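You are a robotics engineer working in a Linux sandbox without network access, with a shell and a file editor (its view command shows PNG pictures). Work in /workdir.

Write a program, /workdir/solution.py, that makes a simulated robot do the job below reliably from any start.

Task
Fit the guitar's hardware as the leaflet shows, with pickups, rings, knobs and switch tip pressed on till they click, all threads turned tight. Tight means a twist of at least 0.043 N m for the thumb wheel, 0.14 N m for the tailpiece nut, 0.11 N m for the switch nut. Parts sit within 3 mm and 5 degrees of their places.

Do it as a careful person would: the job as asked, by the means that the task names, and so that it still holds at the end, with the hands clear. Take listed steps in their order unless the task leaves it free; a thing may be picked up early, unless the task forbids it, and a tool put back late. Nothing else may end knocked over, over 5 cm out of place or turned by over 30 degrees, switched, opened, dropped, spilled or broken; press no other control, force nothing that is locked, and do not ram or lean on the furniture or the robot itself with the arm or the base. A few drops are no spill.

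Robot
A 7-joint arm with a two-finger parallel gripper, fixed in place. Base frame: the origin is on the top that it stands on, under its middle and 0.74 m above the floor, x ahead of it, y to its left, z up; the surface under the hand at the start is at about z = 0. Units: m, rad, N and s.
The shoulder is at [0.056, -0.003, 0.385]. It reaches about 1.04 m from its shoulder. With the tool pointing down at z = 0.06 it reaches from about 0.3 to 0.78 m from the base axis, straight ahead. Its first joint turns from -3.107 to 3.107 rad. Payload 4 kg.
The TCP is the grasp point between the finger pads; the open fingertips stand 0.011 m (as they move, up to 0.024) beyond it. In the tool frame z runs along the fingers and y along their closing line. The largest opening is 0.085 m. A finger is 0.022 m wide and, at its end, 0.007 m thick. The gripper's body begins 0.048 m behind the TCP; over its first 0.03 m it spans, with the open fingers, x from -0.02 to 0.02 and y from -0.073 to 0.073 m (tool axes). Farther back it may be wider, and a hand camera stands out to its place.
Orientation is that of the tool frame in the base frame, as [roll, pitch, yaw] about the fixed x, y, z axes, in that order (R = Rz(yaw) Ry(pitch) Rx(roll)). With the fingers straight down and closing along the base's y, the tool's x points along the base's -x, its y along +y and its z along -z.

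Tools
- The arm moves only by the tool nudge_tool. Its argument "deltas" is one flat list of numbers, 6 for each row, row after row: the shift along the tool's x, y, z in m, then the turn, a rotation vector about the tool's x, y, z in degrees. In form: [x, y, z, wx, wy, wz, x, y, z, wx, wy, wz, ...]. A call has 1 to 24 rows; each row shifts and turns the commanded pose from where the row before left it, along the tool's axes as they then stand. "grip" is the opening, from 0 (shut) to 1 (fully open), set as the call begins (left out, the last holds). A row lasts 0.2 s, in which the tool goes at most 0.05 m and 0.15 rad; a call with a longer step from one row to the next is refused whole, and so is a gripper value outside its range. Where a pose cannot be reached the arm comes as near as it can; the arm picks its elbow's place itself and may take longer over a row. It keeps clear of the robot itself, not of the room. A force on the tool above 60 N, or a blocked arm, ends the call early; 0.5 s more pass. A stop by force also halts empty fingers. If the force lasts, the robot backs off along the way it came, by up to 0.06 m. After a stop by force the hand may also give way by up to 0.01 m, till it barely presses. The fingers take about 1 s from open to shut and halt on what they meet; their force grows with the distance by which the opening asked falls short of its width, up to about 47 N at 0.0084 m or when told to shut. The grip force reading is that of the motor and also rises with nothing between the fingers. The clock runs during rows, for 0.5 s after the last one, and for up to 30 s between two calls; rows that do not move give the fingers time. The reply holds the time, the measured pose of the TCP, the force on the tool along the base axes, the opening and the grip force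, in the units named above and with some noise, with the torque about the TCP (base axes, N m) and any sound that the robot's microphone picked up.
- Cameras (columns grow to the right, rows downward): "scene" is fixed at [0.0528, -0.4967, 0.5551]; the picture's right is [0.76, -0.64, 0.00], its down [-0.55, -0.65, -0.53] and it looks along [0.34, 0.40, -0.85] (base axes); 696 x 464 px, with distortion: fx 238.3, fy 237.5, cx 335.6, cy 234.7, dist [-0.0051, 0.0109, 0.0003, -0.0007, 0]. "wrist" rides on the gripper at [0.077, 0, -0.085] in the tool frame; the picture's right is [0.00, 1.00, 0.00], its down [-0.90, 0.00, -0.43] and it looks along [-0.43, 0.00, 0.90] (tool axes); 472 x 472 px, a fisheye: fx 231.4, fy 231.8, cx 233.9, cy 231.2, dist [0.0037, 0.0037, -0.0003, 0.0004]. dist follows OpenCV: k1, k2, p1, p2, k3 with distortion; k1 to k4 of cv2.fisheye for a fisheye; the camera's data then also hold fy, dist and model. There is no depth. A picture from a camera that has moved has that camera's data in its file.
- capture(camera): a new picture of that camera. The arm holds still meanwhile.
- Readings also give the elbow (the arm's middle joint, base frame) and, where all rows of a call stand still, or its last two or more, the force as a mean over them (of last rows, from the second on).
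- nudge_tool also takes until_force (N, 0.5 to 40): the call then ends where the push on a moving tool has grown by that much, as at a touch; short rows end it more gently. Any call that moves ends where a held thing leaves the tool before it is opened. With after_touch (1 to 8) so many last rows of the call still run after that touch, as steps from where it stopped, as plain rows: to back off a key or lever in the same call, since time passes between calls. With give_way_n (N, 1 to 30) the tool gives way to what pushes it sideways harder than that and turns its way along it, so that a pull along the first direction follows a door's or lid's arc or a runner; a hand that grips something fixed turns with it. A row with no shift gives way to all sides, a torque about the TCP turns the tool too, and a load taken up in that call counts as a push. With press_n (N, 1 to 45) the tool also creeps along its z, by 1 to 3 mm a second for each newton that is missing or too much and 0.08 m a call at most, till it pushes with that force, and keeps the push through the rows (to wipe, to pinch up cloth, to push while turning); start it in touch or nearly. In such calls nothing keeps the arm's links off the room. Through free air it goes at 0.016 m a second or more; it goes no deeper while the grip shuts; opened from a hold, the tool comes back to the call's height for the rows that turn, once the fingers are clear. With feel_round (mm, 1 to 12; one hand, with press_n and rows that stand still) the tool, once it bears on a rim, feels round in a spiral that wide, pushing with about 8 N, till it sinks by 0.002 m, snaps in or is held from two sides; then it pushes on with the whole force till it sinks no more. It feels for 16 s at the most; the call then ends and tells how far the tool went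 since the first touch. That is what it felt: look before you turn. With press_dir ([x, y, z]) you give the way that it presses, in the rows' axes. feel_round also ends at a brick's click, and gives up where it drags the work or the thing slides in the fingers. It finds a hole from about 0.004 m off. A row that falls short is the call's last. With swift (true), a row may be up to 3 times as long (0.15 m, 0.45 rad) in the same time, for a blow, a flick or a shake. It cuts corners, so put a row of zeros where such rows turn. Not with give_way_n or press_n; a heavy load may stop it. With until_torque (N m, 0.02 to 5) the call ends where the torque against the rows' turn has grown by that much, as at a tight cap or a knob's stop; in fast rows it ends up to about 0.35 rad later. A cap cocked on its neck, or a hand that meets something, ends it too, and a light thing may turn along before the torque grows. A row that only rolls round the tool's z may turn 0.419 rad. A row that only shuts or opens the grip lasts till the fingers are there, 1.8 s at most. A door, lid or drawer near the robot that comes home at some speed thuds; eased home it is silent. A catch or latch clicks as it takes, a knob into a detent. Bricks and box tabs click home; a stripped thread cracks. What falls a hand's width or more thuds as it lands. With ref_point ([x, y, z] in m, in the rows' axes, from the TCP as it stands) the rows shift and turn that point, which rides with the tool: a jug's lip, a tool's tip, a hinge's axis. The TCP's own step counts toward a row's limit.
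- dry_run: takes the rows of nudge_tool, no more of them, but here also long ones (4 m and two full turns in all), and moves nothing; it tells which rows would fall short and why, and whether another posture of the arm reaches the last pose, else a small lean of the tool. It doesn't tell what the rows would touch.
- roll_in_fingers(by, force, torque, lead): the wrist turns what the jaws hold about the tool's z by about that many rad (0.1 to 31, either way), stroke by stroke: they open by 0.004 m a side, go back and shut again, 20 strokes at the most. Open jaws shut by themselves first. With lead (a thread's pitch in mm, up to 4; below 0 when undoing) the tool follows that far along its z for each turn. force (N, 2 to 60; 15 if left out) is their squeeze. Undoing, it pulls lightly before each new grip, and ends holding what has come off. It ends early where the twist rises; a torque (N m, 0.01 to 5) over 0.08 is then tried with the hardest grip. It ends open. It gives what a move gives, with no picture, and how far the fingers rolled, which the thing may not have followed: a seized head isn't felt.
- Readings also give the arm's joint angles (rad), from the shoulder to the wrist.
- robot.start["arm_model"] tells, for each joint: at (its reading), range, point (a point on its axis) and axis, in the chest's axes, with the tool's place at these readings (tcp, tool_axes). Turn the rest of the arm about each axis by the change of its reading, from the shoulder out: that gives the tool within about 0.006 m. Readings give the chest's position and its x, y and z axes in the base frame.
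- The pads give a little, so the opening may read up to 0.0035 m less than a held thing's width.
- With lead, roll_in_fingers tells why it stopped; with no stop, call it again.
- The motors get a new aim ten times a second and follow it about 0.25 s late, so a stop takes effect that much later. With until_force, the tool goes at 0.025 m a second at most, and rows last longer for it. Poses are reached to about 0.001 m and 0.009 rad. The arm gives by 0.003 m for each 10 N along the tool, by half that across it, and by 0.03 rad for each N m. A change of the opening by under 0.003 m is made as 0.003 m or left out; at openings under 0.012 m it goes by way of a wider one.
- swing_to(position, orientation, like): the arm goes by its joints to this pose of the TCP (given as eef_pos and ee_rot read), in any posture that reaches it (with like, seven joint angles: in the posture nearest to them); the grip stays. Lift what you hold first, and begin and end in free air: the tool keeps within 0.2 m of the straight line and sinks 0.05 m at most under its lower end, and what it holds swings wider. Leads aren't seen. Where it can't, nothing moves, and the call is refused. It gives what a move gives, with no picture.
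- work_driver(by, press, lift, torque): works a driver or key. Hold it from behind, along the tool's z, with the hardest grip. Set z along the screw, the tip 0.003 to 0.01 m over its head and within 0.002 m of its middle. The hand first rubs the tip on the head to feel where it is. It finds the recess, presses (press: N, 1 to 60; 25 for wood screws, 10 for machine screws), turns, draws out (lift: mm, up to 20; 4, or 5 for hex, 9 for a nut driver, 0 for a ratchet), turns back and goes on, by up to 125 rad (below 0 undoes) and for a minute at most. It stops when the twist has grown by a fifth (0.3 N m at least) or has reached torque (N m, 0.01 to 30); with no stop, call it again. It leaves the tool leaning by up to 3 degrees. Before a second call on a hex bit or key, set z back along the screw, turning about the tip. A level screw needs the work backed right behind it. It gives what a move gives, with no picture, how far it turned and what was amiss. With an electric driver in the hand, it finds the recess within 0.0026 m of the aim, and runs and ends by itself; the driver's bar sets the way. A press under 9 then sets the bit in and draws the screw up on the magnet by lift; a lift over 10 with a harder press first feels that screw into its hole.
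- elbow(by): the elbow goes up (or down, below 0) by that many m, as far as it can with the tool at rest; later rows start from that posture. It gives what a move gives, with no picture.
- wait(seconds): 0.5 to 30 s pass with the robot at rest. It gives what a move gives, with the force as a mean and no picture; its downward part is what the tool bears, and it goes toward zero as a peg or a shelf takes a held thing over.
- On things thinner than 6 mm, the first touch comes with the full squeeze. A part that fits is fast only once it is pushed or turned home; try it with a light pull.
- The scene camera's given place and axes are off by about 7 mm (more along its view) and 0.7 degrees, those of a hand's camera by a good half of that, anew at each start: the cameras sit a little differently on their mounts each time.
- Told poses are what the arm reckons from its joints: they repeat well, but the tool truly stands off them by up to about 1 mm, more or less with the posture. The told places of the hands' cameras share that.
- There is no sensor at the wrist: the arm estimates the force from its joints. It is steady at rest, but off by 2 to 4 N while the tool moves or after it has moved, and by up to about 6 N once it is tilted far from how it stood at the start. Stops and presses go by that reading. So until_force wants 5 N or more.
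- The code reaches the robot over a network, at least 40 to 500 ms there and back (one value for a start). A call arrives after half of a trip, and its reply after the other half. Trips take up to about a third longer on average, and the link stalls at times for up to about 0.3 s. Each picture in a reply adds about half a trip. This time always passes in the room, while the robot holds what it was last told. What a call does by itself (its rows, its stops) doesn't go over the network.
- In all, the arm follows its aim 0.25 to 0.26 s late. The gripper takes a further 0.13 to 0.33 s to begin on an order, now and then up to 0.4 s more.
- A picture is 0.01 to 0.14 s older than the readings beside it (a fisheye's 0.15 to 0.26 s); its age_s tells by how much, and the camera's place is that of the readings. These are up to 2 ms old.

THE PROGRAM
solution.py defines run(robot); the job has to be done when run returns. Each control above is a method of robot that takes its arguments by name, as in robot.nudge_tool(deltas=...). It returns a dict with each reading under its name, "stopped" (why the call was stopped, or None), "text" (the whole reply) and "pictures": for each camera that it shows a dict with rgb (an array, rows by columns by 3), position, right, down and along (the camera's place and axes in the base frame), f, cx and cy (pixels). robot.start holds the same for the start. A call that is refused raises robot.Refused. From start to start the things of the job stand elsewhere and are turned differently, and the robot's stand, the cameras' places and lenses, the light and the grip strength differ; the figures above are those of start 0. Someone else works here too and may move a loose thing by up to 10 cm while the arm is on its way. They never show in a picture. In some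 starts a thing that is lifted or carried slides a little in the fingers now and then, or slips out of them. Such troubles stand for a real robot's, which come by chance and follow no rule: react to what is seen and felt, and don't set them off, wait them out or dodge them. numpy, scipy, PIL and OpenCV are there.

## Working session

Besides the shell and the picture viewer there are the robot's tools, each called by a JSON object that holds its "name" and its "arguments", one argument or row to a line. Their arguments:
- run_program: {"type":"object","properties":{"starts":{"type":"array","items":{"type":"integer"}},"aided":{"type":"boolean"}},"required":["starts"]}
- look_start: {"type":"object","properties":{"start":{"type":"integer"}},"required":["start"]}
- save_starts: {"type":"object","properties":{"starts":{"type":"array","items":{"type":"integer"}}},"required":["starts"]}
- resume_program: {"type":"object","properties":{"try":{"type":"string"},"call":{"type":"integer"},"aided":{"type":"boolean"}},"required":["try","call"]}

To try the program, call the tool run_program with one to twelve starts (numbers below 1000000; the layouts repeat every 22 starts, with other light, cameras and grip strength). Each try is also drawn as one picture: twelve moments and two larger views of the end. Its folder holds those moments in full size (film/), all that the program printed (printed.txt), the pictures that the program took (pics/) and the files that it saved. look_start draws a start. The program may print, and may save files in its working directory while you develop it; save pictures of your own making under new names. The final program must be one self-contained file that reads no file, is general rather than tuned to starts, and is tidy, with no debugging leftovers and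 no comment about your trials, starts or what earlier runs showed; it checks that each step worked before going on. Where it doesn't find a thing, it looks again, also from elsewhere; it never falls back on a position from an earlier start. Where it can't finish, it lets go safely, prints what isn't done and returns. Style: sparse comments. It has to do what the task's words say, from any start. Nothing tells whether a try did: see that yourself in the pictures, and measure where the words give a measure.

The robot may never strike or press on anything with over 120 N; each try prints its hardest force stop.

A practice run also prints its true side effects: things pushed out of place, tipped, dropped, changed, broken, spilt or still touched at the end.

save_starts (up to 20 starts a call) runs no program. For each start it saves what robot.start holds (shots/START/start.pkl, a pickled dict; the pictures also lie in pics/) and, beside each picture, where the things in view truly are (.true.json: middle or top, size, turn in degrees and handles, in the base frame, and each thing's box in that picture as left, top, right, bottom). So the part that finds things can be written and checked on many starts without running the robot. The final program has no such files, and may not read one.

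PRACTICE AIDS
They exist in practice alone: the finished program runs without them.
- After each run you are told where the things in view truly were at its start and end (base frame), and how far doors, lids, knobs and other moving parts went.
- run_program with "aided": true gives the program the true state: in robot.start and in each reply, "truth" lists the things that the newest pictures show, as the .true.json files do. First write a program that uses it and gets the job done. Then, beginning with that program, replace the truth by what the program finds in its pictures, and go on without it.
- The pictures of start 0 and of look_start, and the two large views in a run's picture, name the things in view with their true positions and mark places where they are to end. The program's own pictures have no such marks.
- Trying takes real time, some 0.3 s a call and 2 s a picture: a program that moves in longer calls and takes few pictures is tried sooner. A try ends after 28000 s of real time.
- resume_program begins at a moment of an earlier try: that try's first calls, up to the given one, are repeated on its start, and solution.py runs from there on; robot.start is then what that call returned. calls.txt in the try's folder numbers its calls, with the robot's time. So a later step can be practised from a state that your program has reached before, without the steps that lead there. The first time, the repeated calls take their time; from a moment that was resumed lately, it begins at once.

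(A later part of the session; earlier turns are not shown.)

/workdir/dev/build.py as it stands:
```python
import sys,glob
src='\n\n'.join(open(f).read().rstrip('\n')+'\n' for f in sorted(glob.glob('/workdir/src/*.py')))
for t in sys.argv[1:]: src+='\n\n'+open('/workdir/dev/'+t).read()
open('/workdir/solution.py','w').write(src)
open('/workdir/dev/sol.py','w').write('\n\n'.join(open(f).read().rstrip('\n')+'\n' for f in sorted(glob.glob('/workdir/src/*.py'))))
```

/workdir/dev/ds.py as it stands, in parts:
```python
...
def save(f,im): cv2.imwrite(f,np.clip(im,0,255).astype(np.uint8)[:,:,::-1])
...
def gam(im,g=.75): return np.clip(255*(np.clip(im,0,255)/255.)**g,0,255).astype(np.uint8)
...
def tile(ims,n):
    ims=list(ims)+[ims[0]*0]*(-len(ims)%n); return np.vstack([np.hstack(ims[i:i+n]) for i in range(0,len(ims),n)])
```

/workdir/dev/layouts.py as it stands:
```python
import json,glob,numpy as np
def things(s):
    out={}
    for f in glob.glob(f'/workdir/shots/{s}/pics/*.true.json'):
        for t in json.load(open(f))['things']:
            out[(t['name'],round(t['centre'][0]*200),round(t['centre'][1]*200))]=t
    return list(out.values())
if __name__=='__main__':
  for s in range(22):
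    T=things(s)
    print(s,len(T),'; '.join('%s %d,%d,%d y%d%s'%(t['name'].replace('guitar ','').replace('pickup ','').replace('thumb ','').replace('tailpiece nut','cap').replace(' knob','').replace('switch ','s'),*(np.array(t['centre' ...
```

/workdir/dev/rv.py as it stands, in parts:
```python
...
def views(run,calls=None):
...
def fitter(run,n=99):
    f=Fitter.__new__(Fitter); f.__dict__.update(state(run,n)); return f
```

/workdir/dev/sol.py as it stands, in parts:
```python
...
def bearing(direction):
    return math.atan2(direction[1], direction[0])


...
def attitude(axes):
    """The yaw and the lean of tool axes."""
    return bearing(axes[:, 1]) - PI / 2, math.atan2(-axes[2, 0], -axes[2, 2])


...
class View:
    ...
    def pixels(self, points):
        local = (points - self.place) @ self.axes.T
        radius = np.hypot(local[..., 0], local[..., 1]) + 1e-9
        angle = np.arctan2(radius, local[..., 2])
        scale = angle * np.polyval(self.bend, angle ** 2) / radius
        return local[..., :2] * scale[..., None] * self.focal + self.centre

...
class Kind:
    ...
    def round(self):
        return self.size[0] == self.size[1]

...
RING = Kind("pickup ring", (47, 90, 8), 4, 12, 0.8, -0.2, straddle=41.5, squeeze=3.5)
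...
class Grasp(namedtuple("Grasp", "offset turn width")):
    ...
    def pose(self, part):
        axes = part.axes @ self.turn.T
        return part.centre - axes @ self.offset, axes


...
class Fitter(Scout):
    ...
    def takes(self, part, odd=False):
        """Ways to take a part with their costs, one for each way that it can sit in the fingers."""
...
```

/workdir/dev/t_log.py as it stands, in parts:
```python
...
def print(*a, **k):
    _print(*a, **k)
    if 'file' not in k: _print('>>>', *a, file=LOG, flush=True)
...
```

```bash
cd /workdir && f() { grep -v "^  " runs/026_start$1/log.txt | cut -c1-170 | grep -B3 -A4 ">>>" | grep -v "^--" | sed 's/ up 1.00//g; s/dyaw -\?0 tilt 0//' ; }; for s in 4 19 20 5; do echo == $s; f $s | head -60; done
```

```text
== 4
[229 526s] JOB 1 thumb wheel
[245 564s] inspect thumb wheel 0.36 [-147. -205.   11.] -> thumb wheel 0.35 [-146. -205.   11.] err [-0.2  0.7 -4. ] dyaw 0 tilt 32
[245 564s] pick [-195.    15.5] w 19 30
>>> Trying again: the thumb wheel is not where it should be
[266 609s] noted 4 views 4s rail parts rail 0.51 [-134. -232.    4.] 2 16 lack [] weak ['bridge 0.31 [ 192. -138.    6.]']
[281 653s] inspect thumb wheel 0.36 [-146. -205.   11.] -> thumb wheel 0.33 [-146. -205.   11.] err [-0.1  0.8 -4. ] dyaw 0 tilt 32
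[281 653s] pick [-195.    15.5] w 19 30
>>> Trying again: the thumb wheel is not where it should be
[302 703s] noted 4 views 5s rail parts rail 0.51 [-134. -232.    4.] 2 16 lack [] weak ['bridge 0.31 [ 192. -138.    6.]']
[317 742s] inspect thumb wheel 0.40 [-146. -205.   11.] -> thumb wheel 0.33 [-146. -205.   11.] err [ 0.2  0.8 -4. ] dyaw 0 tilt 32
[317 742s] pick [-195.    15.5] w 19 30
[337 775s] held err [ 0.3  0.8 -5. ] dyaw 0 tilt 48 exp tilt 16
[432 1027s] JOB 2 tailpiece
[448 1046s] inspect tailpiece 0.55 [ 197. -357.    6.] -> tailpiece 0.56 [ 197. -357.    6.] err [0.1 0.1 0. ] 
[448 1046s] pick [-256.4    5.7] w 18 29
>>> Trying again: the hand fell short (stopped in row 5: the held thing left the tool; the commanded pose is now the measured one)
[476 1081s] noted 4 views 3s rail parts rail 0.51 [-134. -232.    4.] 2 15 lack [] weak ['bridge 0.31 [ 192. -138.    6.]']
[491 1098s] inspect tailpiece 0.53 [ 184. -361.    6.] -> tailpiece 0.61 [ 184. -362.    6.] err [0.2 0.6 0. ] 
[491 1098s] pick [-251.2    5.7] w 18 29
[507 1122s] held err [-0.3  0.1 -0.4] dyaw -0 tilt 6 exp tilt 6
[520 1144s] JOB 3 tailpiece nut
[536 1170s] inspect tailpiece nut 0.53 [-259. -335.    6.] -> tailpiece nut 0.37 [-258. -336.    6.] err [ 0.9  0.3 -0.5] 
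[536 1170s] pick [90.   5.7] w 20 31
>>> Trying again: the tailpiece nut is not where it should be
[558 1204s] noted 4 views 3s rail parts rail 0.51 [-134. -232.    4.] 2 14 lack [] weak ['bridge 0.31 [ 192. -138.    6.]']
[573 1250s] inspect tailpiece nut 0.49 [-243. -246.    6.] -> tailpiece nut 0.53 [-244. -246.    6.] err [-0.   0.1 -0.5] 
[573 1250s] pick [90.  15.5] w 20 31
[591 1281s] held err [ 0.1 -0.2  0.2] dyaw 0 tilt 15 exp tilt 15
[1034 2268s] held err [ 0.3  0.  -1. ] dyaw -0 tilt 10 exp tilt 10
[1040 2277s] put on [-180.3   10. ]
[1046 2284s] touch 1.2 home -0.2 lean 10 
>>> Trying again: the hand fell short (stopped in row 3: the held thing left the tool; the commanded pose is now the measured one)
[1059 2302s] touch 0.4 home -0.2 lean 10 clicked
[1066 2309s] touch 0.3 home -0.2 lean 10 clicked
[1067 2311s] JOB 9 pickup ring
>>> ne 1677, in fit
AttributeError: 'float' object has no attribute 'shape'

>>> Not done: ['pickup ring', 'switch plate', 'switch nut', 'switch tip', 'gold knob', 'gold knob', 'black knob', 'black knob'] cpu 58 MB 328
== 19
[422 926s] inspect tailpiece 0.56 [ 179. -325.    6.] -> tailpiece 0.58 [ 179. -325.    6.] err [-0.7  1.   0. ] 
[422 926s] pick [86.1 10.3] w 18 29
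[438 953s] held err [-0.7  0.9  0.2] dyaw -0 tilt 10 exp tilt 10
>>> Trying again: the tailpiece is not in the fingers
>>> Traceback (most recent call last):
AttributeError: 'float' object has no attribute 'shape'

>>> Not done: ['tailpiece', 'tailpiece nut', 'tailpiece nut', 'bridge', 'silver pickup', 'black pickup', 'pickup ring', 'pickup ring', 'switch plate', 'switch nut', 'swit
== 20
[278 573s] put down thumb wheel 1.00 [-210. -190.    3.]
[294 596s] inspect thumb wheel 1.00 [-210. -190.    3.] -> thumb wheel 0.62 [-211. -189.    3.] err [-0.5 -0.4  0. ] 
[294 596s] pick [-225.    10.3] w 19 30
>>> Trying again: the thumb wheel is not in the fingers
[322 638s] noted 4 views 5s rail parts rail 0.52 [-135. -231.    4.] 2 15 lack ['switch nut'] weak ['black knob 0.22 [-153. -105.    8.]']
[337 675s] inspect thumb wheel 0.67 [-221. -106.    3.] -> thumb wheel 0.62 [-222. -107.    3.] err [0.1 0.1 0. ] 
[337 675s] pick [-225.    10.3] w 19 30
[354 708s] held err [ 0.1  0.8 -0.5] dyaw 0 tilt 10 exp tilt 10
[642 1408s] inspect tailpiece nut 0.47 [-135. -306.   22.] -> switch nut 0.60 [-135. -305.   20.] err [-0.3  0.3  0. ] 
[711 1521s] noted 20 views 23s rail parts rail 0.52 [-135. -231.    4.] 2 12 lack ['tailpiece nut'] weak ['bridge 0.28 [ 185. -123.    6.]']
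[711 1521s] turn to 9.2
>>> Trying again: the hand fell short (None)
[720 1565s] turn to 0.0
>>> Trying again: the fingers did not pass the neck
[727 1576s] turn to 0.0
>>> Trying again: the fingers did not pass the neck
[734 1586s] turn to 0.0
>>> Trying again: the fingers did not pass the neck
[741 1596s] turn to 0.0
>>> Trying again: the fingers did not pass the neck
[748 1606s] turn to 0.0
>>> Trying again: the fingers did not pass the neck
[755 1617s] turn to 0.0
>>> Trying again: the fingers did not pass the neck
[762 1627s] turn to 0.0
>>> Trying again: the fingers did not pass the neck
>>> Stopped: the fingers did not pass the neck
>>> Not done: ['tailpiece nut', 'bridge', 'silver pickup', 'black pickup', 'pickup ring', 'pickup ring', 'switch plate', 'switch nut', 'switch tip', 'gold knob', 'gold kn
== 5
[1477 3883s] inspect silver pickup 0.55 [-149.  408.   13.] -> silver pickup 0.56 [-149.  408.   13.] err [-0.6  0.8  0. ] 
[1487 3924s] inspect silver pickup 0.56 [-149.  408.   13.] -> silver pickup 0.55 [-149.  408.   13.] err [-0.4  0.7  0. ] 
[1497 3964s] inspect silver pickup 0.55 [-149.  408.   13.] -> silver pickup 0.56 [-149.  409.   13.] err [-0.4  0.8  0. ] 
>>> Trying again: no silver pickup could be taken
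[1509 4007s] inspect silver pickup 0.56 [-149.  409.   13.] -> silver pickup 0.56 [-149.  409.   13.] err [-0.6  0.9  0. ] 
[1519 4048s] inspect silver pickup 0.56 [-149.  409.   13.] -> silver pickup 0.55 [-149.  408.   13.] err [-0.5  0.7  0. ] 
[1529 4088s] inspect silver pickup 0.55 [-149.  408.   13.] -> silver pickup 0.55 [-149.  408.   13.] err [-0.4  0.7  0. ] 
[1539 4129s] inspect silver pickup 0.55 [-149.  408.   13.] -> silver pickup 0.55 [-149.  408.   13.] err [-0.4  0.7  0. ] 
[1720 4696s] inspect silver pickup 0.56 [-149.  408.   13.] -> silver pickup 0.57 [-149.  408.   13.] err [-0.6  0.7  0. ] 
[1730 4736s] inspect silver pickup 0.57 [-149.  408.   13.] -> silver pickup 0.55 [-149.  408.   13.] err [-0.6  0.7  0. ] 
[1730 4736s] turn to 9.2
>>> Trying again: the hand fell short (None)
[1751 4802s] inspect silver pickup 0.55 [-149.  408.   13.] -> silver pickup 0.56 [-149.  408.   13.] err [-0.7  0.6  0. ] 
[1761 4843s] inspect silver pickup 0.56 [-149.  408.   13.] -> silver pickup 0.57 [-149.  409.   13.] err [-0.5  0.8  0. ] 
[1771 4883s] inspect silver pickup 0.57 [-149.  409.   13.] -> silver pickup 0.55 [-149.  408.   13.] err [-0.4  0.8  0. ] 
[1781 4924s] inspect silver pickup 0.55 [-149.  408.   13.] -> silver pickup 0.55 [-149.  408.   13.] err [-0.6  0.8  0. ] 
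[1811 5045s] inspect silver pickup 0.57 [-149.  408.   13.] -> silver pickup 0.57 [-149.  408.   13.] err [-0.6  0.5  0. ] 
[1821 5086s] inspect silver pickup 0.57 [-149.  408.   13.] -> silver pickup 0.56 [-149.  408.   13.] err [-0.6  0.8  0. ] 
[1821 5086s] turn to 0.0
>>> Trying again: the fingers did not pass the neck
[1840 5142s] inspect silver pickup 0.56 [-149.  408.   13.] -> silver pickup 0.56 [-149.  408.   13.] err [-0.6  0.8  0. ] 
[1850 5183s] inspect silver pickup 0.56 [-149.  408.   13.] -> silver pickup 0.55 [-149.  408.   13.] err [-0.5  0.6  0. ] 
[1860 5223s] inspect silver pickup 0.55 [-149.  408.   13.] -> silver pickup 0.56 [-149.  408.   13.] err [-0.6  0.7  0. ] 
[1870 5263s] inspect silver pickup 0.56 [-149.  408.   13.] -> silver pickup 0.56 [-149.  408.   13.] err [-0.5  0.7  0. ] 
[1900 5384s] inspect silver pickup 0.56 [-149.  408.   13.] -> silver pickup 0.56 [-149.  408.   13.] err [-0.6  0.8  0. ] 
[1910 5425s] inspect silver pickup 0.56 [-149.  408.   13.] -> silver pickup 0.56 [-149.  408.   13.] err [-0.5  0.7  0. ] 
[1910 5425s] turn to 0.0
>>> Trying again: the fingers did not pass the neck
[1929 5481s] inspect silver pickup 0.56 [-149.  408.   13.] -> silver pickup 0.56 [-149.  408.   13.] err [-0.6  0.7  0. ] 
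[1939 5522s] inspect silver pickup 0.56 [-149.  408.   13.] -> silver pickup 0.57 [-149.  408.   13.] err [-0.6  0.8  0. ] 
[1949 5562s] inspect silver pickup 0.57 [-149.  408.   13.] -> silver pickup 0.56 [-149.  408.   13.] err [-0.6  0.6  0. ] 
[1959 5602s] inspect silver pickup 0.56 [-149.  408.   13.] -> silver pickup 0.55 [-149.  408.   13.] err [-0.5  0.7  0. ] 
[1989 5724s] inspect silver pickup 0.55 [-149.  408.   13.] -> silver pickup 0.57 [-149.  408.   13.] err [-0.5  0.6  0. ] 
[1999 5764s] inspect silver pickup 0.57 [-149.  408.   13.] -> silver pickup 0.56 [-149.  408.   13.] err [-0.5  0.6  0. ] 
[1999 5764s] turn to 0.0
>>> Trying again: the fingers did not pass the neck
[2018 5820s] inspect silver pickup 0.56 [-149.  408.   13.] -> silver pickup 0.56 [-149.  409.   13.] err [-0.6  0.9  0. ] 
[2028 5861s] inspect silver pickup 0.56 [-149.  409.   13.] -> silver pickup 0.55 [-149.  408.   13.] err [-0.5  0.7  0. ] 
[2038 5901s] inspect silver pickup 0.55 [-149.  408.   13.] -> silver pickup 0.58 [-149.  408.   13.] err [-0.4  0.7  0. ] 
[2048 5942s] inspect silver pickup 0.58 [-149.  408.   13.] -> silver pickup 0.57 [-149.  409.   13.] err [-0.6  0.8  0. ] 
[2078 6063s] inspect silver pickup 0.55 [-149.  408.   13.] -> silver pickup 0.54 [-149.  408.   13.] err [-0.5  0.7  0. ] 
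[2088 6103s] inspect silver pickup 0.54 [-149.  408.   13.] -> silver pickup 0.57 [-149.  408.   13.] err [-0.6  0.8  0. ] 
[2088 6103s] turn to 0.0
>>> Trying again: the fingers did not pass the neck
[2107 6160s] inspect silver pickup 0.57 [-149.  408.   13.] -> silver pickup 0.56 [-149.  408.   13.] err [-0.6  0.8  0. ] 
[2117 6200s] inspect silver pickup 0.56 [-149.  408.   13.] -> silver pickup 0.56 [-149.  409.   13.] err [-0.5  0.9  0. ] 
[2127 6240s] inspect silver pickup 0.56 [-149.  409.   13.] -> silver pickup 0.56 [-149.  408.   13.] err [-0.7  0.7  0. ] 
[2137 6281s] inspect silver pickup 0.56 [-149.  408.   13.] -> silver pickup 0.57 [-149.  408.   13.] err [-0.5  0.7  0. ] 
[2167 6402s] inspect silver pickup 0.55 [-149.  408.   13.] -> silver pickup 0.55 [-149.  408.   13.] err [-0.4  0.7  0. ] 
[2177 6442s] inspect silver pickup 0.55 [-149.  408.   13.] -> silver pickup 0.55 [-149.  408.   13.] err [-0.5  0.7  0. ] 
[2177 6442s] turn to 0.0
>>> Trying again: the fingers did not pass the neck
[2196 6499s] inspect silver pickup 0.55 [-149.  408.   13.] -> silver pickup 0.55 [-149.  408.   13.] err [-0.6  0.7  0. ] 
[2206 6539s] inspect silver pickup 0.55 [-149.  408.   13.] -> silver pickup 0.55 [-149.  408.   13.] err [-0.5  0.8  0. ] 
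[2216 6580s] inspect silver pickup 0.55 [-149.  408.   13.] -> silver pickup 0.53 [-149.  408.   13.] err [-0.5  0.8  0. ] 
[2226 6620s] inspect silver pickup 0.53 [-149.  408.   13.] -> silver pickup 0.56 [-149.  408.   13.] err [-0.4  0.6  0. ] 
[2256 6741s] inspect silver pickup 0.55 [-149.  409.   13.] -> silver pickup 0.56 [-149.  408.   13.] err [-0.8  0.6  0. ] 
[2266 6782s] inspect silver pickup 0.56 [-149.  408.   13.] -> silver pickup 0.56 [-149.  408.   13.] err [-0.6  0.7  0. ] 
[2266 6782s] turn to 0.0
>>> Trying again: the fingers did not pass the neck
```

```bash
cd /workdir && t() { awk -v a=$2 -v b=$3 '$1>=a && $1<=b' runs/026_start$1/trace.txt | cut -c1-230; echo; }; echo 19; t 19 436 460; echo 13; tail -12 runs/026_start13/trace.txt | cut -c1-230; echo 4; tail -8 runs/026_start4/trace.txt | cut -c1-230; echo 20; t 20 711 727
```

```text
19
436 952 put_on>check_guitar>look_from>travel>swing swing 0  [273.8 -66.3 215. ] [-197.1    0.3] F [0.2 0.3 0.9] w 18.0 44N 
437 953 put_on>check_guitar>look_from>look wait 0 {'seconds': 0.5} [273.9 -66.4 214.9] [-197.1    0.3] F [0.2 0.3 0.9] w 18.0 44N 
438 capture 52
439 956 put_on>travel>swing swing 0  [303.1  22.9 133.2] [-180.   10.] F [ 0.4 -2.5  0.1] w 18.0 44N 
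440 957 put_on>move nudge 3  [303.1  22.9 107.2] [-180.1   10.1] F [0.4 0.2 1.8] w 18.0 44N 
441 958 put_on>settle>move nudge 3  [303.1  22.9  94.1] [-180.1   10. ] F [1.3 1.1 1.7] w 18.0 44N 
442 959 put_on>settle>move nudge 3  [303.8  22.8  94.9] [-180.1   10.5] F [-0.3  0.5  0.5] w 18.0 44N 
443 961 put_on>lower>move nudge 13 {'until_force': 6} [304.1  23.   86.2] [-180.1   10.6] F [0.6 0.3 3.5] w 8.9 0N ['stopped in row 5: the held thing left the tool; the commanded pose is now the measured one']
444 962 recover>grip nudge 1 {'grip': 0.19882352941176468} [304.2  23.   86.2] [-180.1   10.5] F [0.5 0.3 3.5] w 16.8 0N 
445 964 recover>lift nudge 5  [304.1  22.9 126.4] [-180.1   10.4] F [-0.8 -0.2  0.9] w 16.8 0N 
446 966 recover>search>grip nudge 1 {'grip': 1.0} [304.1  22.9 126.1] [-180.    10.5] F [-0.8 -0.2  1. ] w 84.7 0N 

13
1016 capture 84
1017 2263 fetch>pick>move nudge 3  [ 402.6 -265.9   46.2] [87.6 10.2] F [-0.1 -0.9 -2.2] w 58.5 0N 
1018 2265 fetch>pick>settle>move nudge 3  [ 402.3 -265.3   38.2] [87.7 10.2] F [ 0.3 -1.1 -1.8] w 58.5 0N 
1019 2266 fetch>pick>lower>move nudge 4 {'until_force': 6} [ 402.2 -265.4   29.2] [87.7 10.2] F [-0.3 -0.4  0.3] w 58.5 0N 
1020 2268 fetch>pick>settle>move nudge 3  [ 402.3 -265.4   26.9] [88.2 10.2] F [ 0.1 -1.1  0.6] w 58.5 0N 
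1021 2270 fetch>pick>grip nudge 1 {'grip': 0.5117647058823529} [ 402.5 -265.3   27.1] [88.1 10.2] F [-0.3 -1.2  0.6] w 46.7 17N 
1022 2271 fetch>pick>move nudge 5  [ 401.9 -264.7   52.4] [88.2 10.2] F [ 0.4  0.  -2.9] w 46.7 18N 
1023 2273 put_on>check_guitar>look_from>travel>move nudge 4  [ 401.9 -264.8  125.5] [88.2 10.2] F [ 1.2 -0.2 -1.8] w 46.7 18N 
1024 2276 put_on>check_guitar>look_from>travel>swing swing 0  [336.9 -77.  201.6] [-184.3    3.1] F [ 0.3  0.3 -0.8] w 41.5 0N ['stopped: the held thing left the tool; the commanded pose is now the measured one']
1025 2277 recover>grip nudge 1 {'grip': 0.5823529411764706} [336.7 -77.5 201.6] [-184.3    3. ] F [1.  0.1 0.8] w 49.5 0N 
1026 2279 recover>lift nudge 5  [337.2 -78.2 242. ] [-184.3    2.9] F [-1.1  2.6 -0.5] w 49.5 0N 
1027 2281 recover>search>grip nudge 1 {'grip': 1.0} [337.2 -78.2 241.8] [-184.3    3. ] F [-1.2  2.6 -0.5] w 85.3 0N 
4
1062 2305 fasten>touch>travel>move nudge 2  [295.7 -29.3 124.4] [-180.1   10.3] F [ 1.1 -0.2 -1. ] w 41.2 0N 
1063 2306 fasten>touch>travel>swing swing 0  [296.8 -28.1 124.4] [-180.1   10.4] F [ 0.3 -0.4 -0.7] w 41.2 0N 
1064 2306 fasten>touch>travel>move nudge 2  [295.3 -28.1  98.6] [-180.1   10.5] F [ 0.5 -0.1  0.8] w 41.2 0N 
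1065 2308 fasten>touch>settle>move nudge 3  [296.  -28.1  79.2] [-180.1   10.4] F [ 1.1 -0.6  1.1] w 41.2 0N 
1066 2309 fasten>touch>lower>move nudge 5 {'until_force': 6} [296.  -28.   75.2] [-180.1   10.4] F [0.5 0.4 1.6] w 41.2 0N ['stopped in row 5: the force on the tool changed by as much as was asked; the commanded pose now lies on t
1067 2311 fasten>lift nudge 4  [295.8 -28.1 105.5] [-180.1   10.3] F [ 0.3 -0.1 -0.3] w 41.2 0N 
1068 2312 fetch>inspect>grip nudge 1 {'grip': 1.0} [296.1 -28.  105.2] [-180.1   10.4] F [ 0.2 -0.1 -0.3] w 85.3 0N 
1069 2313 fetch>inspect>search>grip nudge 1 {'grip': 1.0} [296.2 -28.  105.2] [-180.1   10.4] F [ 0.2 -0.2 -0.3] w 85.3 0N 
20
711 capture 86
712 1546 fetch>candidates>turn_guitar>grip nudge 1 {'grip': 0.7764705882352941} [ 682.7 -129.5   85.1] [-191.6   -0.1] F [ 0.6 -0.9 -0.8] w 66.0 0N 
713 1548 fetch>candidates>turn_guitar>travel>move nudge 2  [ 682.1 -129.2  125. ] [-191.6   -0.1] F [-1.2  0.7  0.7] w 66.0 0N 
714 1550 fetch>candidates>turn_guitar>travel>swing swing 0  [ 659.4 -230.9  124.8] [-224.9   -0. ] F [-0.5  0.3 -2.3] w 66.0 0N 
715 1551 fetch>candidates>turn_guitar>travel>move nudge 2  [ 659.1 -230.5   95.1] [-224.8   -0. ] F [ 0.5  0.  -1.3] w 66.0 0N 
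716 1554 fetch>candidates>turn_guitar>lower>move nudge 10 {'until_force': 6} [ 658.7 -230.3   54.9] [-224.8   -0. ] F [-1.1 -0.4 -1.7] w 66.0 0N 
717 1556 fetch>candidates>turn_guitar>grip nudge 1 {'grip': 0.49411764705882355} [ 659.5 -229.6   55.4] [-224.7   -0. ] F [ 0.   1.1 -1.6] w 46.2 29N 
718 1562 fetch>candidates>turn_guitar>move nudge 24  [ 697.9 -188.    55.1] [-218.     0.1] F [-3.7 -5.2  0.2] w 46.9 30N 
719 1563 recover>grip nudge 1 {'grip': 0.6458823529411765} [ 698.1 -187.8   55. ] [-218.   -0.] F [-0.1  0.8 -0.6] w 55.1 0N 
720 1565 recover>lift nudge 5  [ 701.  -180.5   95.5] [-217.5    0.1] F [-0.9  0.3 -0.3] w 55.1 0N 
721 1566 fetch>candidates>turn_guitar>grip nudge 1 {'grip': 0.7764705882352941} [ 701.  -180.5   95.1] [-217.5    0.1] F [-0.9  0.4 -0.2] w 66.3 0N 
722 1568 fetch>candidates>turn_guitar>travel>move nudge 2  [ 699.8 -181.1  125. ] [-217.5    0.1] F [ 1.  -1.1 -1.9] w 66.3 0N 
723 1569 fetch>candidates>turn_guitar>travel>swing swing 0  [ 712.3 -167.8  124.8] [-215.7    0.1] F [ 0.8 -0.7 -1.9] w 66.3 0N 
724 1570 fetch>candidates>turn_guitar>travel>move nudge 2  [ 711.7 -167.1   95.3] [-215.7    0.1] F [-0.3 -0.7 -0.2] w 66.3 0N 
725 1573 fetch>candidates>turn_guitar>lower>move nudge 10 {'until_force': 6} [ 712.7 -167.1   71.2] [-215.8    0.1] F [-0.9  0.8  0.3] w 66.3 0N ['stopped in row 9: the force on the tool changed by as much as was asked; the comman
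726 1574 recover>grip nudge 1 {'grip': 0.8741176470588234} [ 712.5 -167.5   71. ] [-215.8    0.1] F [-0.3  0.4 -1.2] w 74.5 0N 
727 1576 recover>lift nudge 5  [ 712.1 -167.1  110.8] [-215.8    0.1] F [ 0.6 -0.4 -1.4] w 74.5 0N 
```

```bash
cd /workdir
grep -h "held err" runs/026_start*/log.txt | awk '{s=$0; gsub(/[][]/," ",s); n=split(s,a," "); if (a[5]^2>4 || a[6]^2>4 || a[7]^2>2.3 || (a[11]-a[14])^2>6) print}' ; grep -c " pick " runs/026_start*/log.txt | tr '\n' ' '; echo; grep "left the tool" runs/026_start*/trace.txt | cut -c10-150; grep -h "roll_" runs/026_start{0,2,13}/trace.txt | cut -c20-330 | sed 's/roll_ 0//; s/F \[[^]]*\]//' | head -24
```

```text
[337 775s] held err [ 0.3  0.8 -5. ] dyaw 0 tilt 48 exp tilt 16
[1108 2425s] held err [ 0.6  0.6 -0.7] dyaw -1 tilt 167 exp tilt 15
runs/026_start0/log.txt:22 runs/026_start13/log.txt:10 runs/026_start19/log.txt:4 runs/026_start2/log.txt:19 runs/026_start20/log.txt:6 runs/026_start3/log.txt:21 runs/026_start4/log.txt:13 runs/026_start5/log.txt:6 runs/026_start7/log.txt:14 runs/026_start8/log.txt:18 
start0/trace.txt:963 2185 fasten>lift nudge 3  [297.2 -29.3  81.4] [-180.    10.6] F [-2.   0.1 -1.8] w 42.1 0N ['stopped in row 3: the held 
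start0/trace.txt:1415 2958 fetch>put_down>travel>move nudge 4  [ 302.5 -274.4   89.4] [-200.2    6. ] F [-3.1 -2.  -0.4] w 5.9 0N ['stopped i
start0/trace.txt:1783 3632 fetch>put_down>travel>move nudge 4  [ 302.8 -267.7   90. ] [-194.8    5.6] F [-1.7  0.2 -0.2] w 5.5 0N ['stopped i
start0/trace.txt:2382 4897 fasten>lift nudge 3  [277.4  67.   75.9] [-188.    15.2] F [-3.2  0.4 -0.5] w 38.6 1N ['stopped in row 3: the held
start13/trace.txt:424 966 fetch>pick>move nudge 5  [  30.1 -397.4   51.6] [-269.8    5.7] F [-2.   1.9 -1.1] w 10.7 0N ['stopped in row 5: th
start13/trace.txt:1024 2276 put_on>check_guitar>look_from>travel>swing swing 0  [336.9 -77.  201.6] [-184.3    3.1] F [ 0.3  0.3 -0.8] w 41.5
start19/trace.txt:443 961 put_on>lower>move nudge 13 {'until_force': 6} [304.1  23.   86.2] [-180.1   10.6] F [0.6 0.3 3.5] w 8.9 0N ['stoppe
start2/trace.txt:961 2024 fasten>press>push nudge 4 {'press_n': 15} [295.7 -78.5  72.3] [-179.8   10.4] F [ 1.9 -1.5 -0.9] w 47.3 20N ['stopp
start2/trace.txt:984 2053 fasten>press>push nudge 4 {'press_n': 25} [296.7 -79.1  71.4] [-180.    10.1] F [ 1.5 -1.2  0.2] w 39.7 1N ['stoppe
start2/trace.txt:1012 2091 fasten>lift nudge 3  [296.7 -78.4  72.7] [-180.1   10.1] F [ 1.   0.1 -1.7] w 47.3 16N ['stopped in row 3: the hel
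start2/trace.txt:1034 2121 fasten>lift nudge 3  [296.5 -78.7  72.2] [-179.9   10.2] F [ 1.2 -0.8 -2.8] w 47.3 21N ['stopped in row 3: the hel
start2/trace.txt:1056 2151 fasten>lift nudge 3  [296.4 -78.9  72.4] [-180.    10.1] F [ 0.9 -0.7 -2.4] w 47.3 20N ['stopped in row 3: the hel
start2/trace.txt:1078 2180 fasten>lift nudge 3  [296.1 -78.9  73.9] [-179.8   10.6] F [ 0.8 -0.3 -1.2] w 46.8 13N ['stopped in row 3: the hel
start2/trace.txt:1099 2208 fasten>lift nudge 3  [296.8 -79.4  77.5] [-180.    10.5] F [ 1.5 -1.4 -1.6] w 39.3 0N ['stopped in row 3: the held
start2/trace.txt:1853 3492 fasten>lift nudge 3  [280.4  23.8  80.5] [-188.7   15.1] F [ 1.9 -0.8 -0.8] w 45.6 2N ['stopped in row 3: the held
start3/trace.txt:1015 2500 fasten>lift nudge 3  [296.  -79.   78.2] [-179.9   10.1] F [-1.5 -0.7  0.1] w 42.0 0N ['stopped in row 3: the held
start4/trace.txt:460 1063 fetch>pick>move nudge 5  [ 499.8 -388.1   53.9] [-256.3    5.4] F [ 0.6  0.8 -0.6] w 8.4 0N ['stopped in row 5: the
start4/trace.txt:1050 2290 fasten>lift nudge 3  [295.9 -28.4  73.1] [-180.1   10.4] F [ 0.5 -0.8  0.9] w 46.7 23N ['heard: snap', 'stopped in
start4/trace.txt:1052 2292 fasten>touch>travel>move nudge 3  [295.2 -28.4 107.2] [-180.1   10.4] F [0.1 0.  0. ] w 41.2 0N ['stopped in row 3
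start7/trace.txt:962 2114 fasten>lift nudge 3  [295.4 -79.5  82.4] [-180.    10.3] F [-1.3  1.  -0.6] w 38.8 0N ['stops so far: 1, the hardes
start7/trace.txt:1025 2225 put_on>check_guitar>look_from>travel>swing swing 0  [ 323.4 -185.7  170.6] [-232.3    5.9] F [-1.3  0.6  0.4] w 34
start7/trace.txt:1128 2455 fasten>lift nudge 3  [302.9  15.6  74.9] [-169.6   10.4] F [-2.  -0.2  0.6] w 41.6 0N ['stops so far: 1, the harde
start7/trace.txt:1150 2486 fasten>lift nudge 3  [303.6  14.2  75.2] [-169.7   10.1] F [-1.  -0.2 -0.1] w 41.2 12N ['stops so far: 1, the hard
start7/trace.txt:1172 2517 fasten>lift nudge 3  [303.7  14.8  75.3] [-169.7   10.3] F [-0.8 -0.3 -0.2] w 41.6 39N ['stops so far: 1, the hard
start7/trace.txt:1190 2541 fasten>press>push nudge 4 {'press_n': 45} [303.9  14.7  69.9] [-169.5    9. ] F [-1.6  3.3  6.4] w 42.8 7N ['stops
start7/trace.txt:1193 2546 fasten>press nudge 2  [304.4  14.7  69.8] [-169.6    8.6] F [-1.9  3.5  9.4] w 42.8 5N ['stops so far: 1, the hard
start8/trace.txt:873 1899 fasten>lift nudge 3  [ 294.9 -178.7   74.9] [-180.2    5.6] F [-0.1  0.7  1.3] w 42.0 0N ['stopped in row 3: the he
start8/trace.txt:881 1909 fasten>lift nudge 4  [ 294.3 -179.3   90.9] [-180.1    5.6] F [-0.4  0.1  2. ] w 42.4 0N ['stopped in row 3: the he
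w  {'by': 0.5, 'torque': 0.1, 'lead': 0.8} [342.7 121.7  69.7] [-160.7    5.4]  w 28.9 0N ['fingers rolled: 0.017', 'strokes: 2', 'stopped: the twist at the wrist rose to the torque asked for']
w  {'by': 0.5, 'torque': 0.1, 'lead': 0.8} [270.7 123.3  70.6] [-152.9   15.7]  w 28.9 0N ['fingers rolled: 0.017', 'strokes: 2', 'stopped: the twist at the wrist rose to the torque asked for']
ew  {'by': 0.5, 'torque': 0.2, 'lead': 0.8} [344.5 173.3  81.5] [-180.2    1.9]  w 30.8 0N ['fingers rolled: 0.506', 'strokes: 2']
ew  {'by': 0.5, 'torque': 0.2, 'lead': 0.8} [344.6 173.1  81.1] [-170.     2.1]  w 30.4 0N ['fingers rolled: 0.279', 'strokes: 2', 'stopped: the twist at the wrist rose to the torque asked for']
ew  {'by': 0.5, 'torque': 0.2, 'lead': 0.8} [265.8 175.2  82.3] [-143.2   10.3]  w 29.6 0N ['fingers rolled: 0.017', 'strokes: 2', 'stopped: the twist at the wrist rose to the torque asked for']
w  {'by': 0.5, 'torque': 0.1, 'lead': 0.8} [344.   72.   70.4] [-170.     9.9]  w 28.8 0N ['fingers rolled: 0.017', 'strokes: 2', 'stopped: the twist at the wrist rose to the torque asked for']
w  {'by': 0.5, 'torque': 0.1, 'lead': 0.8} [270.1  72.6  71.3] [-162.2   15.7]  w 28.8 0N ['fingers rolled: 0.0', 'strokes: 2', 'stopped: the twist at the wrist rose to the torque asked for']
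ew  {'by': 0.5, 'torque': 0.2, 'lead': 0.8} [345.8 123.9  82.3] [-184.7    5.1]  w 29.6 0N ['fingers rolled: 0.506', 'strokes: 1']
ew  {'by': 0.5, 'torque': 0.2, 'lead': 0.8} [346.4 124.   82.3] [-184.     5.2]  w 29.6 0N ['fingers rolled: 0.506', 'strokes: 2']
ew  {'by': 0.5, 'torque': 0.2, 'lead': 0.8} [345.6 124.   81.2] [-156.4    5.7]  w 29.6 0N ['fingers rolled: 0.0', 'strokes: 2', 'stopped: the twist at the wrist rose to the torque asked for']
ew  {'by': 0.5, 'torque': 0.2, 'lead': 0.8} [265.4 125.   82.6] [-150.5   10.3]  w 29.6 0N ['fingers rolled: 0.035', 'strokes: 2', 'stopped: the twist at the wrist rose to the torque asked for']
rew  {'by': 0.5, 'torque': 0.17, 'lead': 0.8} [ 376.1 -124.6   72.8] [-207.9    2.3]  w 31.5 0N ['fingers rolled: 0.017', 'strokes: 2', 'stopped: the twist at the wrist rose to the torque asked for']
w  {'by': 0.5, 'torque': 0.1, 'lead': 0.8} [342.6  71.7  70.7] [-170.3   10.4]  w 28.5 0N ['fingers rolled: 0.0', 'strokes: 2', 'stopped: the twist at the wrist rose to the torque asked for']
w  {'by': 0.5, 'torque': 0.1, 'lead': 0.8} [269.9  72.3  70.6] [-164.3   15.7]  w 28.5 0N ['fingers rolled: 0.035', 'strokes: 2', 'stopped: the twist at the wrist rose to the torque asked for']
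ew  {'by': 0.5, 'torque': 0.2, 'lead': 0.8} [344.7 123.6  81.7] [-158.1    5.6]  w 30.7 0N ['fingers rolled: 0.017', 'strokes: 2', 'stopped: the twist at the wrist rose to the torque asked for']
ew  {'by': 0.5, 'torque': 0.2, 'lead': 0.8} [264.  124.8  82.7] [-176.7    9.4]  w 30.0 0N ['fingers rolled: 0.506', 'strokes: 1']
ew  {'by': 0.5, 'torque': 0.2, 'lead': 0.8} [265.2 124.5  82.9] [-177.1    9.2]  w 29.5 0N ['fingers rolled: 0.506', 'strokes: 1']
ew  {'by': 0.5, 'torque': 0.2, 'lead': 0.8} [264.1 124.6  82.9] [-176.7    8.8]  w 29.5 0N ['fingers rolled: 0.506', 'strokes: 1']
ew  {'by': 0.5, 'torque': 0.2, 'lead': 0.8} [263.9 124.2  82.6] [-149.8   10.2]  w 29.5 0N ['fingers rolled: 0.017', 'strokes: 2', 'stopped: the twist at the wrist rose to the torque asked for']
```

```bash
cd /workdir && for s in 2 3 8; do echo == $s; grep -B2 -A2 ">>>" runs/026_start$s/log.txt | cut -c1-130 | grep -v "^--"| sed 's/ up 1.00//g; s/dyaw -\?0 tilt 0//' | head -50; done
```

```text
== 2
[500 1157s] touch 11.9 home 12.3 lean 6 
[524 1206s] touch 11.7 home 12.3 lean 6 
>>> Trying again: the tailpiece nut is not home
[545 1238s] touch 11.8 home 12.3 lean 6 
[568 1288s] touch 11.9 home 12.3 lean 6 
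>>> Trying again: the tailpiece nut is not home
[590 1328s] touch 11.9 home 12.3 lean 6 
[612 1376s] touch 11.9 home 12.3 lean 6 
[960 2023s] touch 0.8 home -0.2 lean 10 
[974 2039s] touch None home -0.2 lean 10 
>>> Trying again: the pickup ring is not home
[982 2050s] touch 0.3 home -0.2 lean 10 
[996 2068s] touch 0.7 home -0.2 lean 10 
>>> Trying again: the pickup ring is not home
[1004 2079s] touch 1.2 home -0.2 lean 10 
[1018 2098s] touch None home -0.2 lean 10 
>>> Trying again: the pickup ring is not home
[1026 2109s] touch 0.6 home -0.2 lean 10 
[1040 2128s] touch None home -0.2 lean 10 
>>> Trying again: the pickup ring is not home
[1048 2140s] touch 1.0 home -0.2 lean 10 
[1062 2158s] touch None home -0.2 lean 10 
>>> Trying again: the pickup ring is not home
[1070 2169s] touch 0.5 home -0.2 lean 10 
[1084 2186s] touch -1.4 home -0.2 lean 10 
>>> Trying again: the pickup ring is not home
[1096 2203s] touch -0.3 home -0.2 lean 10 
[1105 2214s] touch -0.5 home -0.2 lean 10 clicked
[2394 4537s] touch 3.2 home 1.8 lean 15 
[2403 4547s] touch 1.9 home 1.8 lean 16 clicked
>>> Not done: [] cpu 99 MB 327
== 3
[408 1035s] inspect tailpiece 0.55 [ 190. -376.    6.] -> tailpiece 0.58 [ 190. -377.    6.] err [0.9 0.5 0. ] dya
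[408 1035s] pick [68.6 10.3] w 18 29
>>> Trying again: the tailpiece is not in the fingers
[435 1089s] noted 4 views 4s rail parts rail 0.52 [-136. -230.    4.] 2 16 lack [] weak []
[450 1116s] inspect tailpiece 0.47 [ 111. -392.    6.] -> tailpiece 0.55 [ 111. -392.    6.] err [ 0.6 -0.1  0. ] 
[1655 3893s] touch 3.3 home 1.8 lean 15 
[1664 3906s] touch 2.2 home 1.8 lean 16 clicked
>>> Not done: [] cpu 54 MB 338
== 8
[1129 2431s] inspect switch tip 0.52 [ 191. -280.    6.] up 0.00 -> switch tip 0.62 [ 191. -280.    6.] up 0.00 err [ 0.5 -0.2  0.
[1129 2431s] pick [54.7 -0. ] w 12.000000000000004 23.000000000000004
>>> Trying again: the switch tip is not in the fingers
[1160 2486s] noted 4 views 1s rail parts rail 0.48 [-134. -231.    4.] 2 4 lack ['black knob'] weak []
[1175 2506s] inspect switch tip 0.50 [ 162. -188.    6.] up 0.00 -> switch tip 0.65 [ 162. -188.    6.] up 0.00 err [-0.1 -0.2  0.
[1268 2666s] JOB 14 gold knob
[1268 2666s] turn to 8.0
>>> Trying again: the hand fell short (None)
[1293 2710s] inspect gold knob 0.34 [  -7. -275.    8.] -> gold knob 0.64 [  -7. -274.    8.] err [ 0.4 -0.4  0. ]
[1293 2710s] pick [45.  20.6] w 25 36
[1573 3176s] turn to 0.0
[1594 3220s] register [-9.5  0.7 -0.2]
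>>> Not done: [] cpu 61 MB 339
```

```bash
cd /workdir && cat > /tmp/a2.py <<'E'
import sys; sys.path.insert(0,'/workdir/dev')
from rv import *
def crop(v,c,half=70,zoom=3):
    p=v.pixels(c).round().astype(int); im=cv2.getRectSubPix(gam(v.rgb,.9),(2*half+1,2*half+1),tuple(map(float,p)))
    return cv2.resize(im,(330,330),interpolation=cv2.INTER_CUBIC)
ims=[]
def row(run,lo,hi,name,half):
    V=views(run,range(lo,hi+1))
    for n,v in list(V.items())[-3:]:
        T=[t for t in v.truth if t['name']==name]
        t=min(T,key=lambda t:np.linalg.norm(v.pixels(np.array(t['centre'])*1000)-v.centre+[0,60]))
        print(n,t)
        ims.append(crop(v,np.array(t['centre'])*1000,half))
row('026_start7',906,922,'pickup ring',75)
row('026_start7',1041,1055,'pickup ring',75)
row('026_start0',2458,2473,'switch nut',28)
row('026_start4',230,245,'thumb wheel',28)
save('/tmp/o.png',tile(ims,3))
E
python /tmp/a2.py | cut -c1-250
```

```text
912 {'name': 'pickup ring', 'centre': [0.403, -0.27, 0.004], 'size': [0.047, 0.09, 0.008], 'yaw': -2.0, 'tilt': 0, 'foot_top_z': [0.0, 0.008]}
917 {'name': 'pickup ring', 'centre': [0.403, -0.27, 0.004], 'size': [0.047, 0.09, 0.008], 'yaw': -2.0, 'tilt': 0, 'foot_top_z': [0.0, 0.008]}
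922 {'name': 'pickup ring', 'centre': [0.403, -0.27, 0.004], 'size': [0.047, 0.09, 0.008], 'yaw': -2.0, 'tilt': 0, 'foot_top_z': [0.0, 0.008]}
1045 {'name': 'pickup ring', 'centre': [0.255, -0.239, 0.006], 'size': [0.047, 0.09, 0.008], 'yaw': 160.0, 'tilt': 178, 'foot_top_z': [0.0, 0.011]}
1050 {'name': 'pickup ring', 'centre': [0.255, -0.239, 0.006], 'size': [0.047, 0.09, 0.008], 'yaw': 160.0, 'tilt': 178, 'foot_top_z': [0.0, 0.011]}
1055 {'name': 'pickup ring', 'centre': [0.255, -0.239, 0.006], 'size': [0.047, 0.09, 0.008], 'yaw': 160.0, 'tilt': 178, 'foot_top_z': [0.0, 0.011]}
2463 {'name': 'switch nut', 'centre': [0.164, -0.35, 0.016], 'size': [0.021, 0.021, 0.008], 'yaw': -92.0, 'tilt': 28, 'foot_top_z': [0.007, 0.026]}
2468 {'name': 'switch nut', 'centre': [0.164, -0.35, 0.016], 'size': [0.021, 0.021, 0.008], 'yaw': -92.0, 'tilt': 28, 'foot_top_z': [0.007, 0.026]}
2473 {'name': 'switch nut', 'centre': [0.164, -0.35, 0.016], 'size': [0.021, 0.021, 0.008], 'yaw': -92.0, 'tilt': 28, 'foot_top_z': [0.007, 0.026]}
235 {'name': 'thumb wheel', 'centre': [0.156, -0.233, 0.015], 'size': [0.019, 0.019, 0.006], 'yaw': -90.0, 'tilt': 32, 'foot_top_z': [0.007, 0.024]}
240 {'name': 'thumb wheel', 'centre': [0.156, -0.233, 0.015], 'size': [0.019, 0.019, 0.006], 'yaw': -90.0, 'tilt': 32, 'foot_top_z': [0.007, 0.024]}
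245 {'name': 'thumb wheel', 'centre': [0.156, -0.233, 0.015], 'size': [0.019, 0.019, 0.006], 'yaw': -90.0, 'tilt': 32, 'foot_top_z': [0.007, 0.024]}
```

View /tmp/o.png

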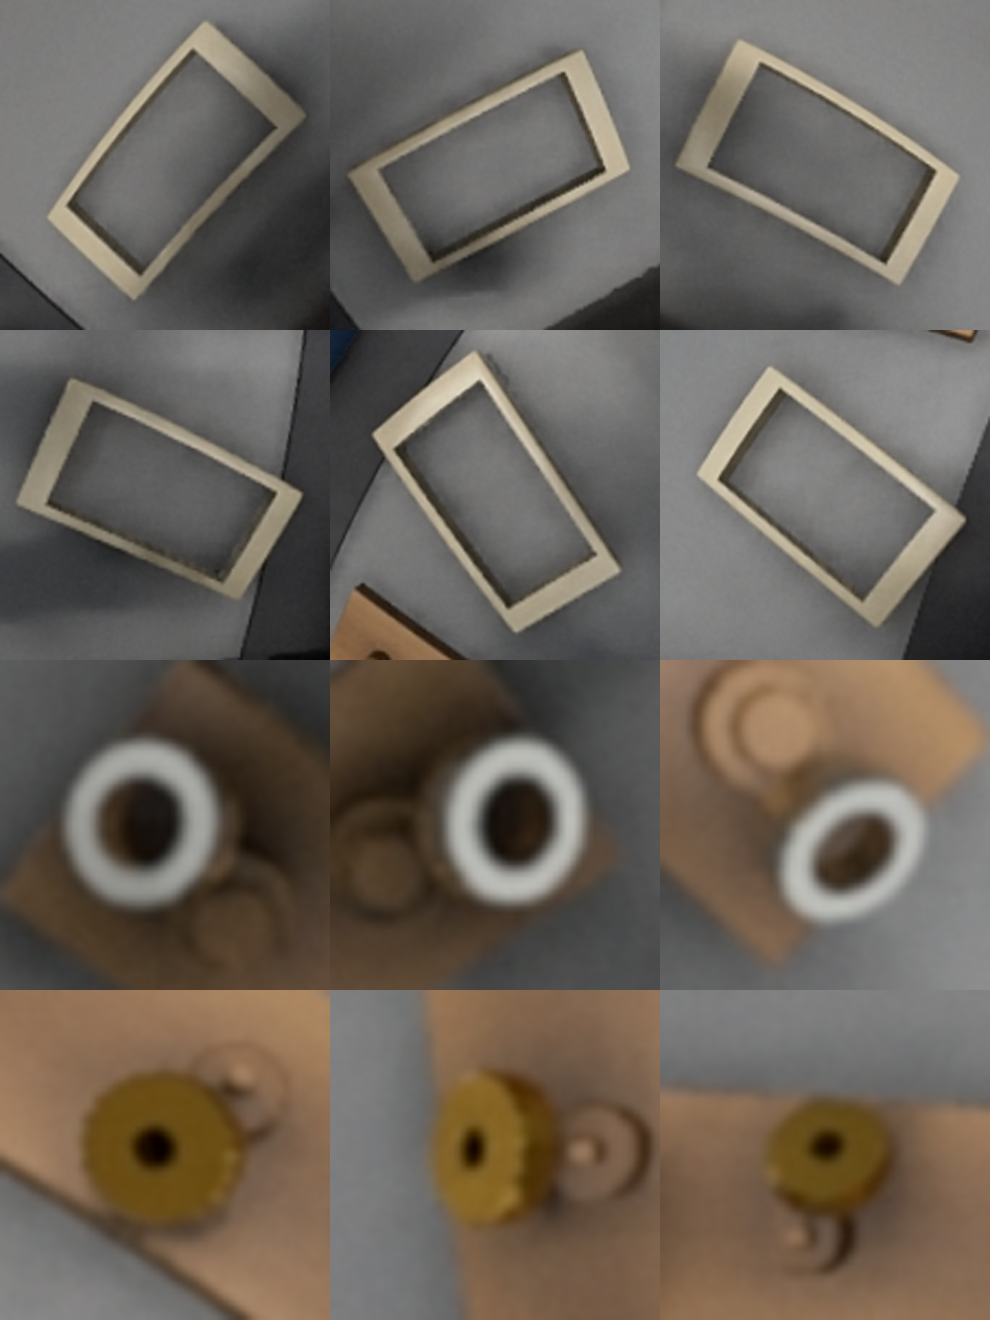

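```bash
cd /workdir && python dev/build.py t_log.py t_opt.py && cat > /tmp/a3.py <<'E'
import sys; sys.path.insert(0,'/workdir/dev')
from rv import *
for s in (3,5,20):
    f=fitter('026_start%d'%s,0)
    print(s,'frame',f.room.frame,'shoulder',f.chain.shoulder)
    for p in f.room.loose:
        if 'pickup' in p.kind.name and p.kind is not RING:
            T=list(f.takes(p,odd=True))
            print('  ',p.kind.name,p.centre.round(),'across yaw',np.degrees(bearing(p.axes[:,0])).round(),[(round(c,1),np.degrees(attitude(t.pose[1])).round().tolist(),t.width) for c,t in T][:4])
E
python /tmp/a3.py; python dev/layouts.py | sed 's/.*\(pickup [^;]*; pickup [^;]*;\).*/\1/' | cut -c1-150 | head -0; python - <<'E'
import sys; sys.path.insert(0,'/workdir/dev')
from layouts import *
for s in range(22):
    print(s,[((np.array(t['centre'][:2])*1000).round().tolist(),t['yaw']) for t in things(s) if t['name']=='guitar pickup'])
E
ls runs/026_start5/film
```

```text
3 frame [303.58 -79.08   0.01] shoulder [ 60.     0.12 384.8 ]
   silver pickup [239. 358.  13.] across yaw 57.0 [(np.float64(0.3), [-33.0, -0.0], 38), (np.float64(0.5), [-33.0, 2.0], 38), (np.float64(0.5), [-33.0, -2.0], 38), (np.float64(0.8), [-33.0, 6.0], 38)]
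   black pickup [ 40. 269.  13.] across yaw 104.0 [(np.float64(1.4), [-76.0, 15.0], 70), (np.float64(1.8), [-76.0, 21.0], 70), (np.float64(2.3), [-76.0, 26.0], 70)]
5 frame [ 302.82 -278.58    0.  ] shoulder [ 59.9   -0.08 384.9 ]
   black pickup [356. 130.  13.] across yaw 98.0 [(np.float64(0.9), [-172.0, 10.0], 38), (np.float64(1.4), [-172.0, 15.0], 38), (np.float64(1.8), [-172.0, 21.0], 38), (np.float64(2.3), [-172.0, 26.0], 38)]
   silver pickup [153. 130.  13.] across yaw 47.0 []
20 frame [411.18  17.22   0.79] shoulder [ 60.1  -0.1 384.7]
   black pickup [ 49. 259.  13.] across yaw 86.0 [(np.float64(1.4), [-94.0, 15.0], 70), (np.float64(1.8), [-94.0, 21.0], 70), (np.float64(2.3), [-94.0, 26.0], 70)]
   silver pickup [184. 334.  13.] across yaw 49.0 [(np.float64(0.7), [-41.0, 6.0], 38), (np.float64(1.1), [-41.0, 10.0], 38), (np.float64(1.5), [-41.0, 15.0], 38), (np.float64(1.9), [-41.0, 21.0], 38)]
0 [([111.0, 411.0], -80.0), ([251.0, 387.0], 37.0)]
1 [([164.0, 430.0], -82.0), ([400.0, 493.0], 107.0)]
2 [([75.0, 407.0], -34.0), ([458.0, 356.0], -156.0)]
3 [([41.0, 271.0], -76.0), ([240.0, 359.0], 57.0)]
4 [([289.0, 410.0], 94.0), ([63.0, 319.0], -46.0)]
5 [([356.0, 129.0], 98.0), ([154.0, 129.0], 47.0)]
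6 [([171.0, 446.0], 46.0), ([282.0, 525.0], 113.0)]
7 [([190.0, 330.0], -79.0), ([283.0, 330.0], 72.0)]
8 [([178.0, 333.0], 27.0), ([363.0, 309.0], 11.0)]
9 [([163.0, 302.0], -59.0), ([267.0, 341.0], 45.0)]
10 [([273.0, 411.0], 133.0), ([401.0, 329.0], 102.0)]
11 [([386.0, 340.0], -176.0), ([295.0, 394.0], 120.0)]
12 [([187.0, 359.0], 55.0), ([94.0, 310.0], -87.0)]
13 [([263.0, 366.0], -51.0), ([374.0, 360.0], 30.0)]
14 [([97.0, 317.0], 134.0), ([286.0, 416.0], 19.0)]
15 [([207.0, 368.0], -88.0)]
16 [([379.0, 450.0], 90.0), ([294.0, 370.0], 48.0)]
17 [([34.0, 323.0], 16.0), ([161.0, 432.0], 58.0)]
18 [([248.0, 450.0], 29.0), ([373.0, 427.0], -147.0)]
19 [([78.0, 267.0], 92.0), ([307.0, 265.0], -98.0)]
20 [([50.0, 258.0], 86.0), ([185.0, 334.0], 49.0)]
21 [([149.0, 324.0], 129.0), ([257.0, 306.0], 66.0)]
00_0s.png
01_109s.png
02_276s.png
03_681s.png
04_1169s.png
05_1605s.png
06_2439s.png
07_3163s.png
08_3904s.png
09_4801s.png
10_5613s.png
11_6802s.png
```

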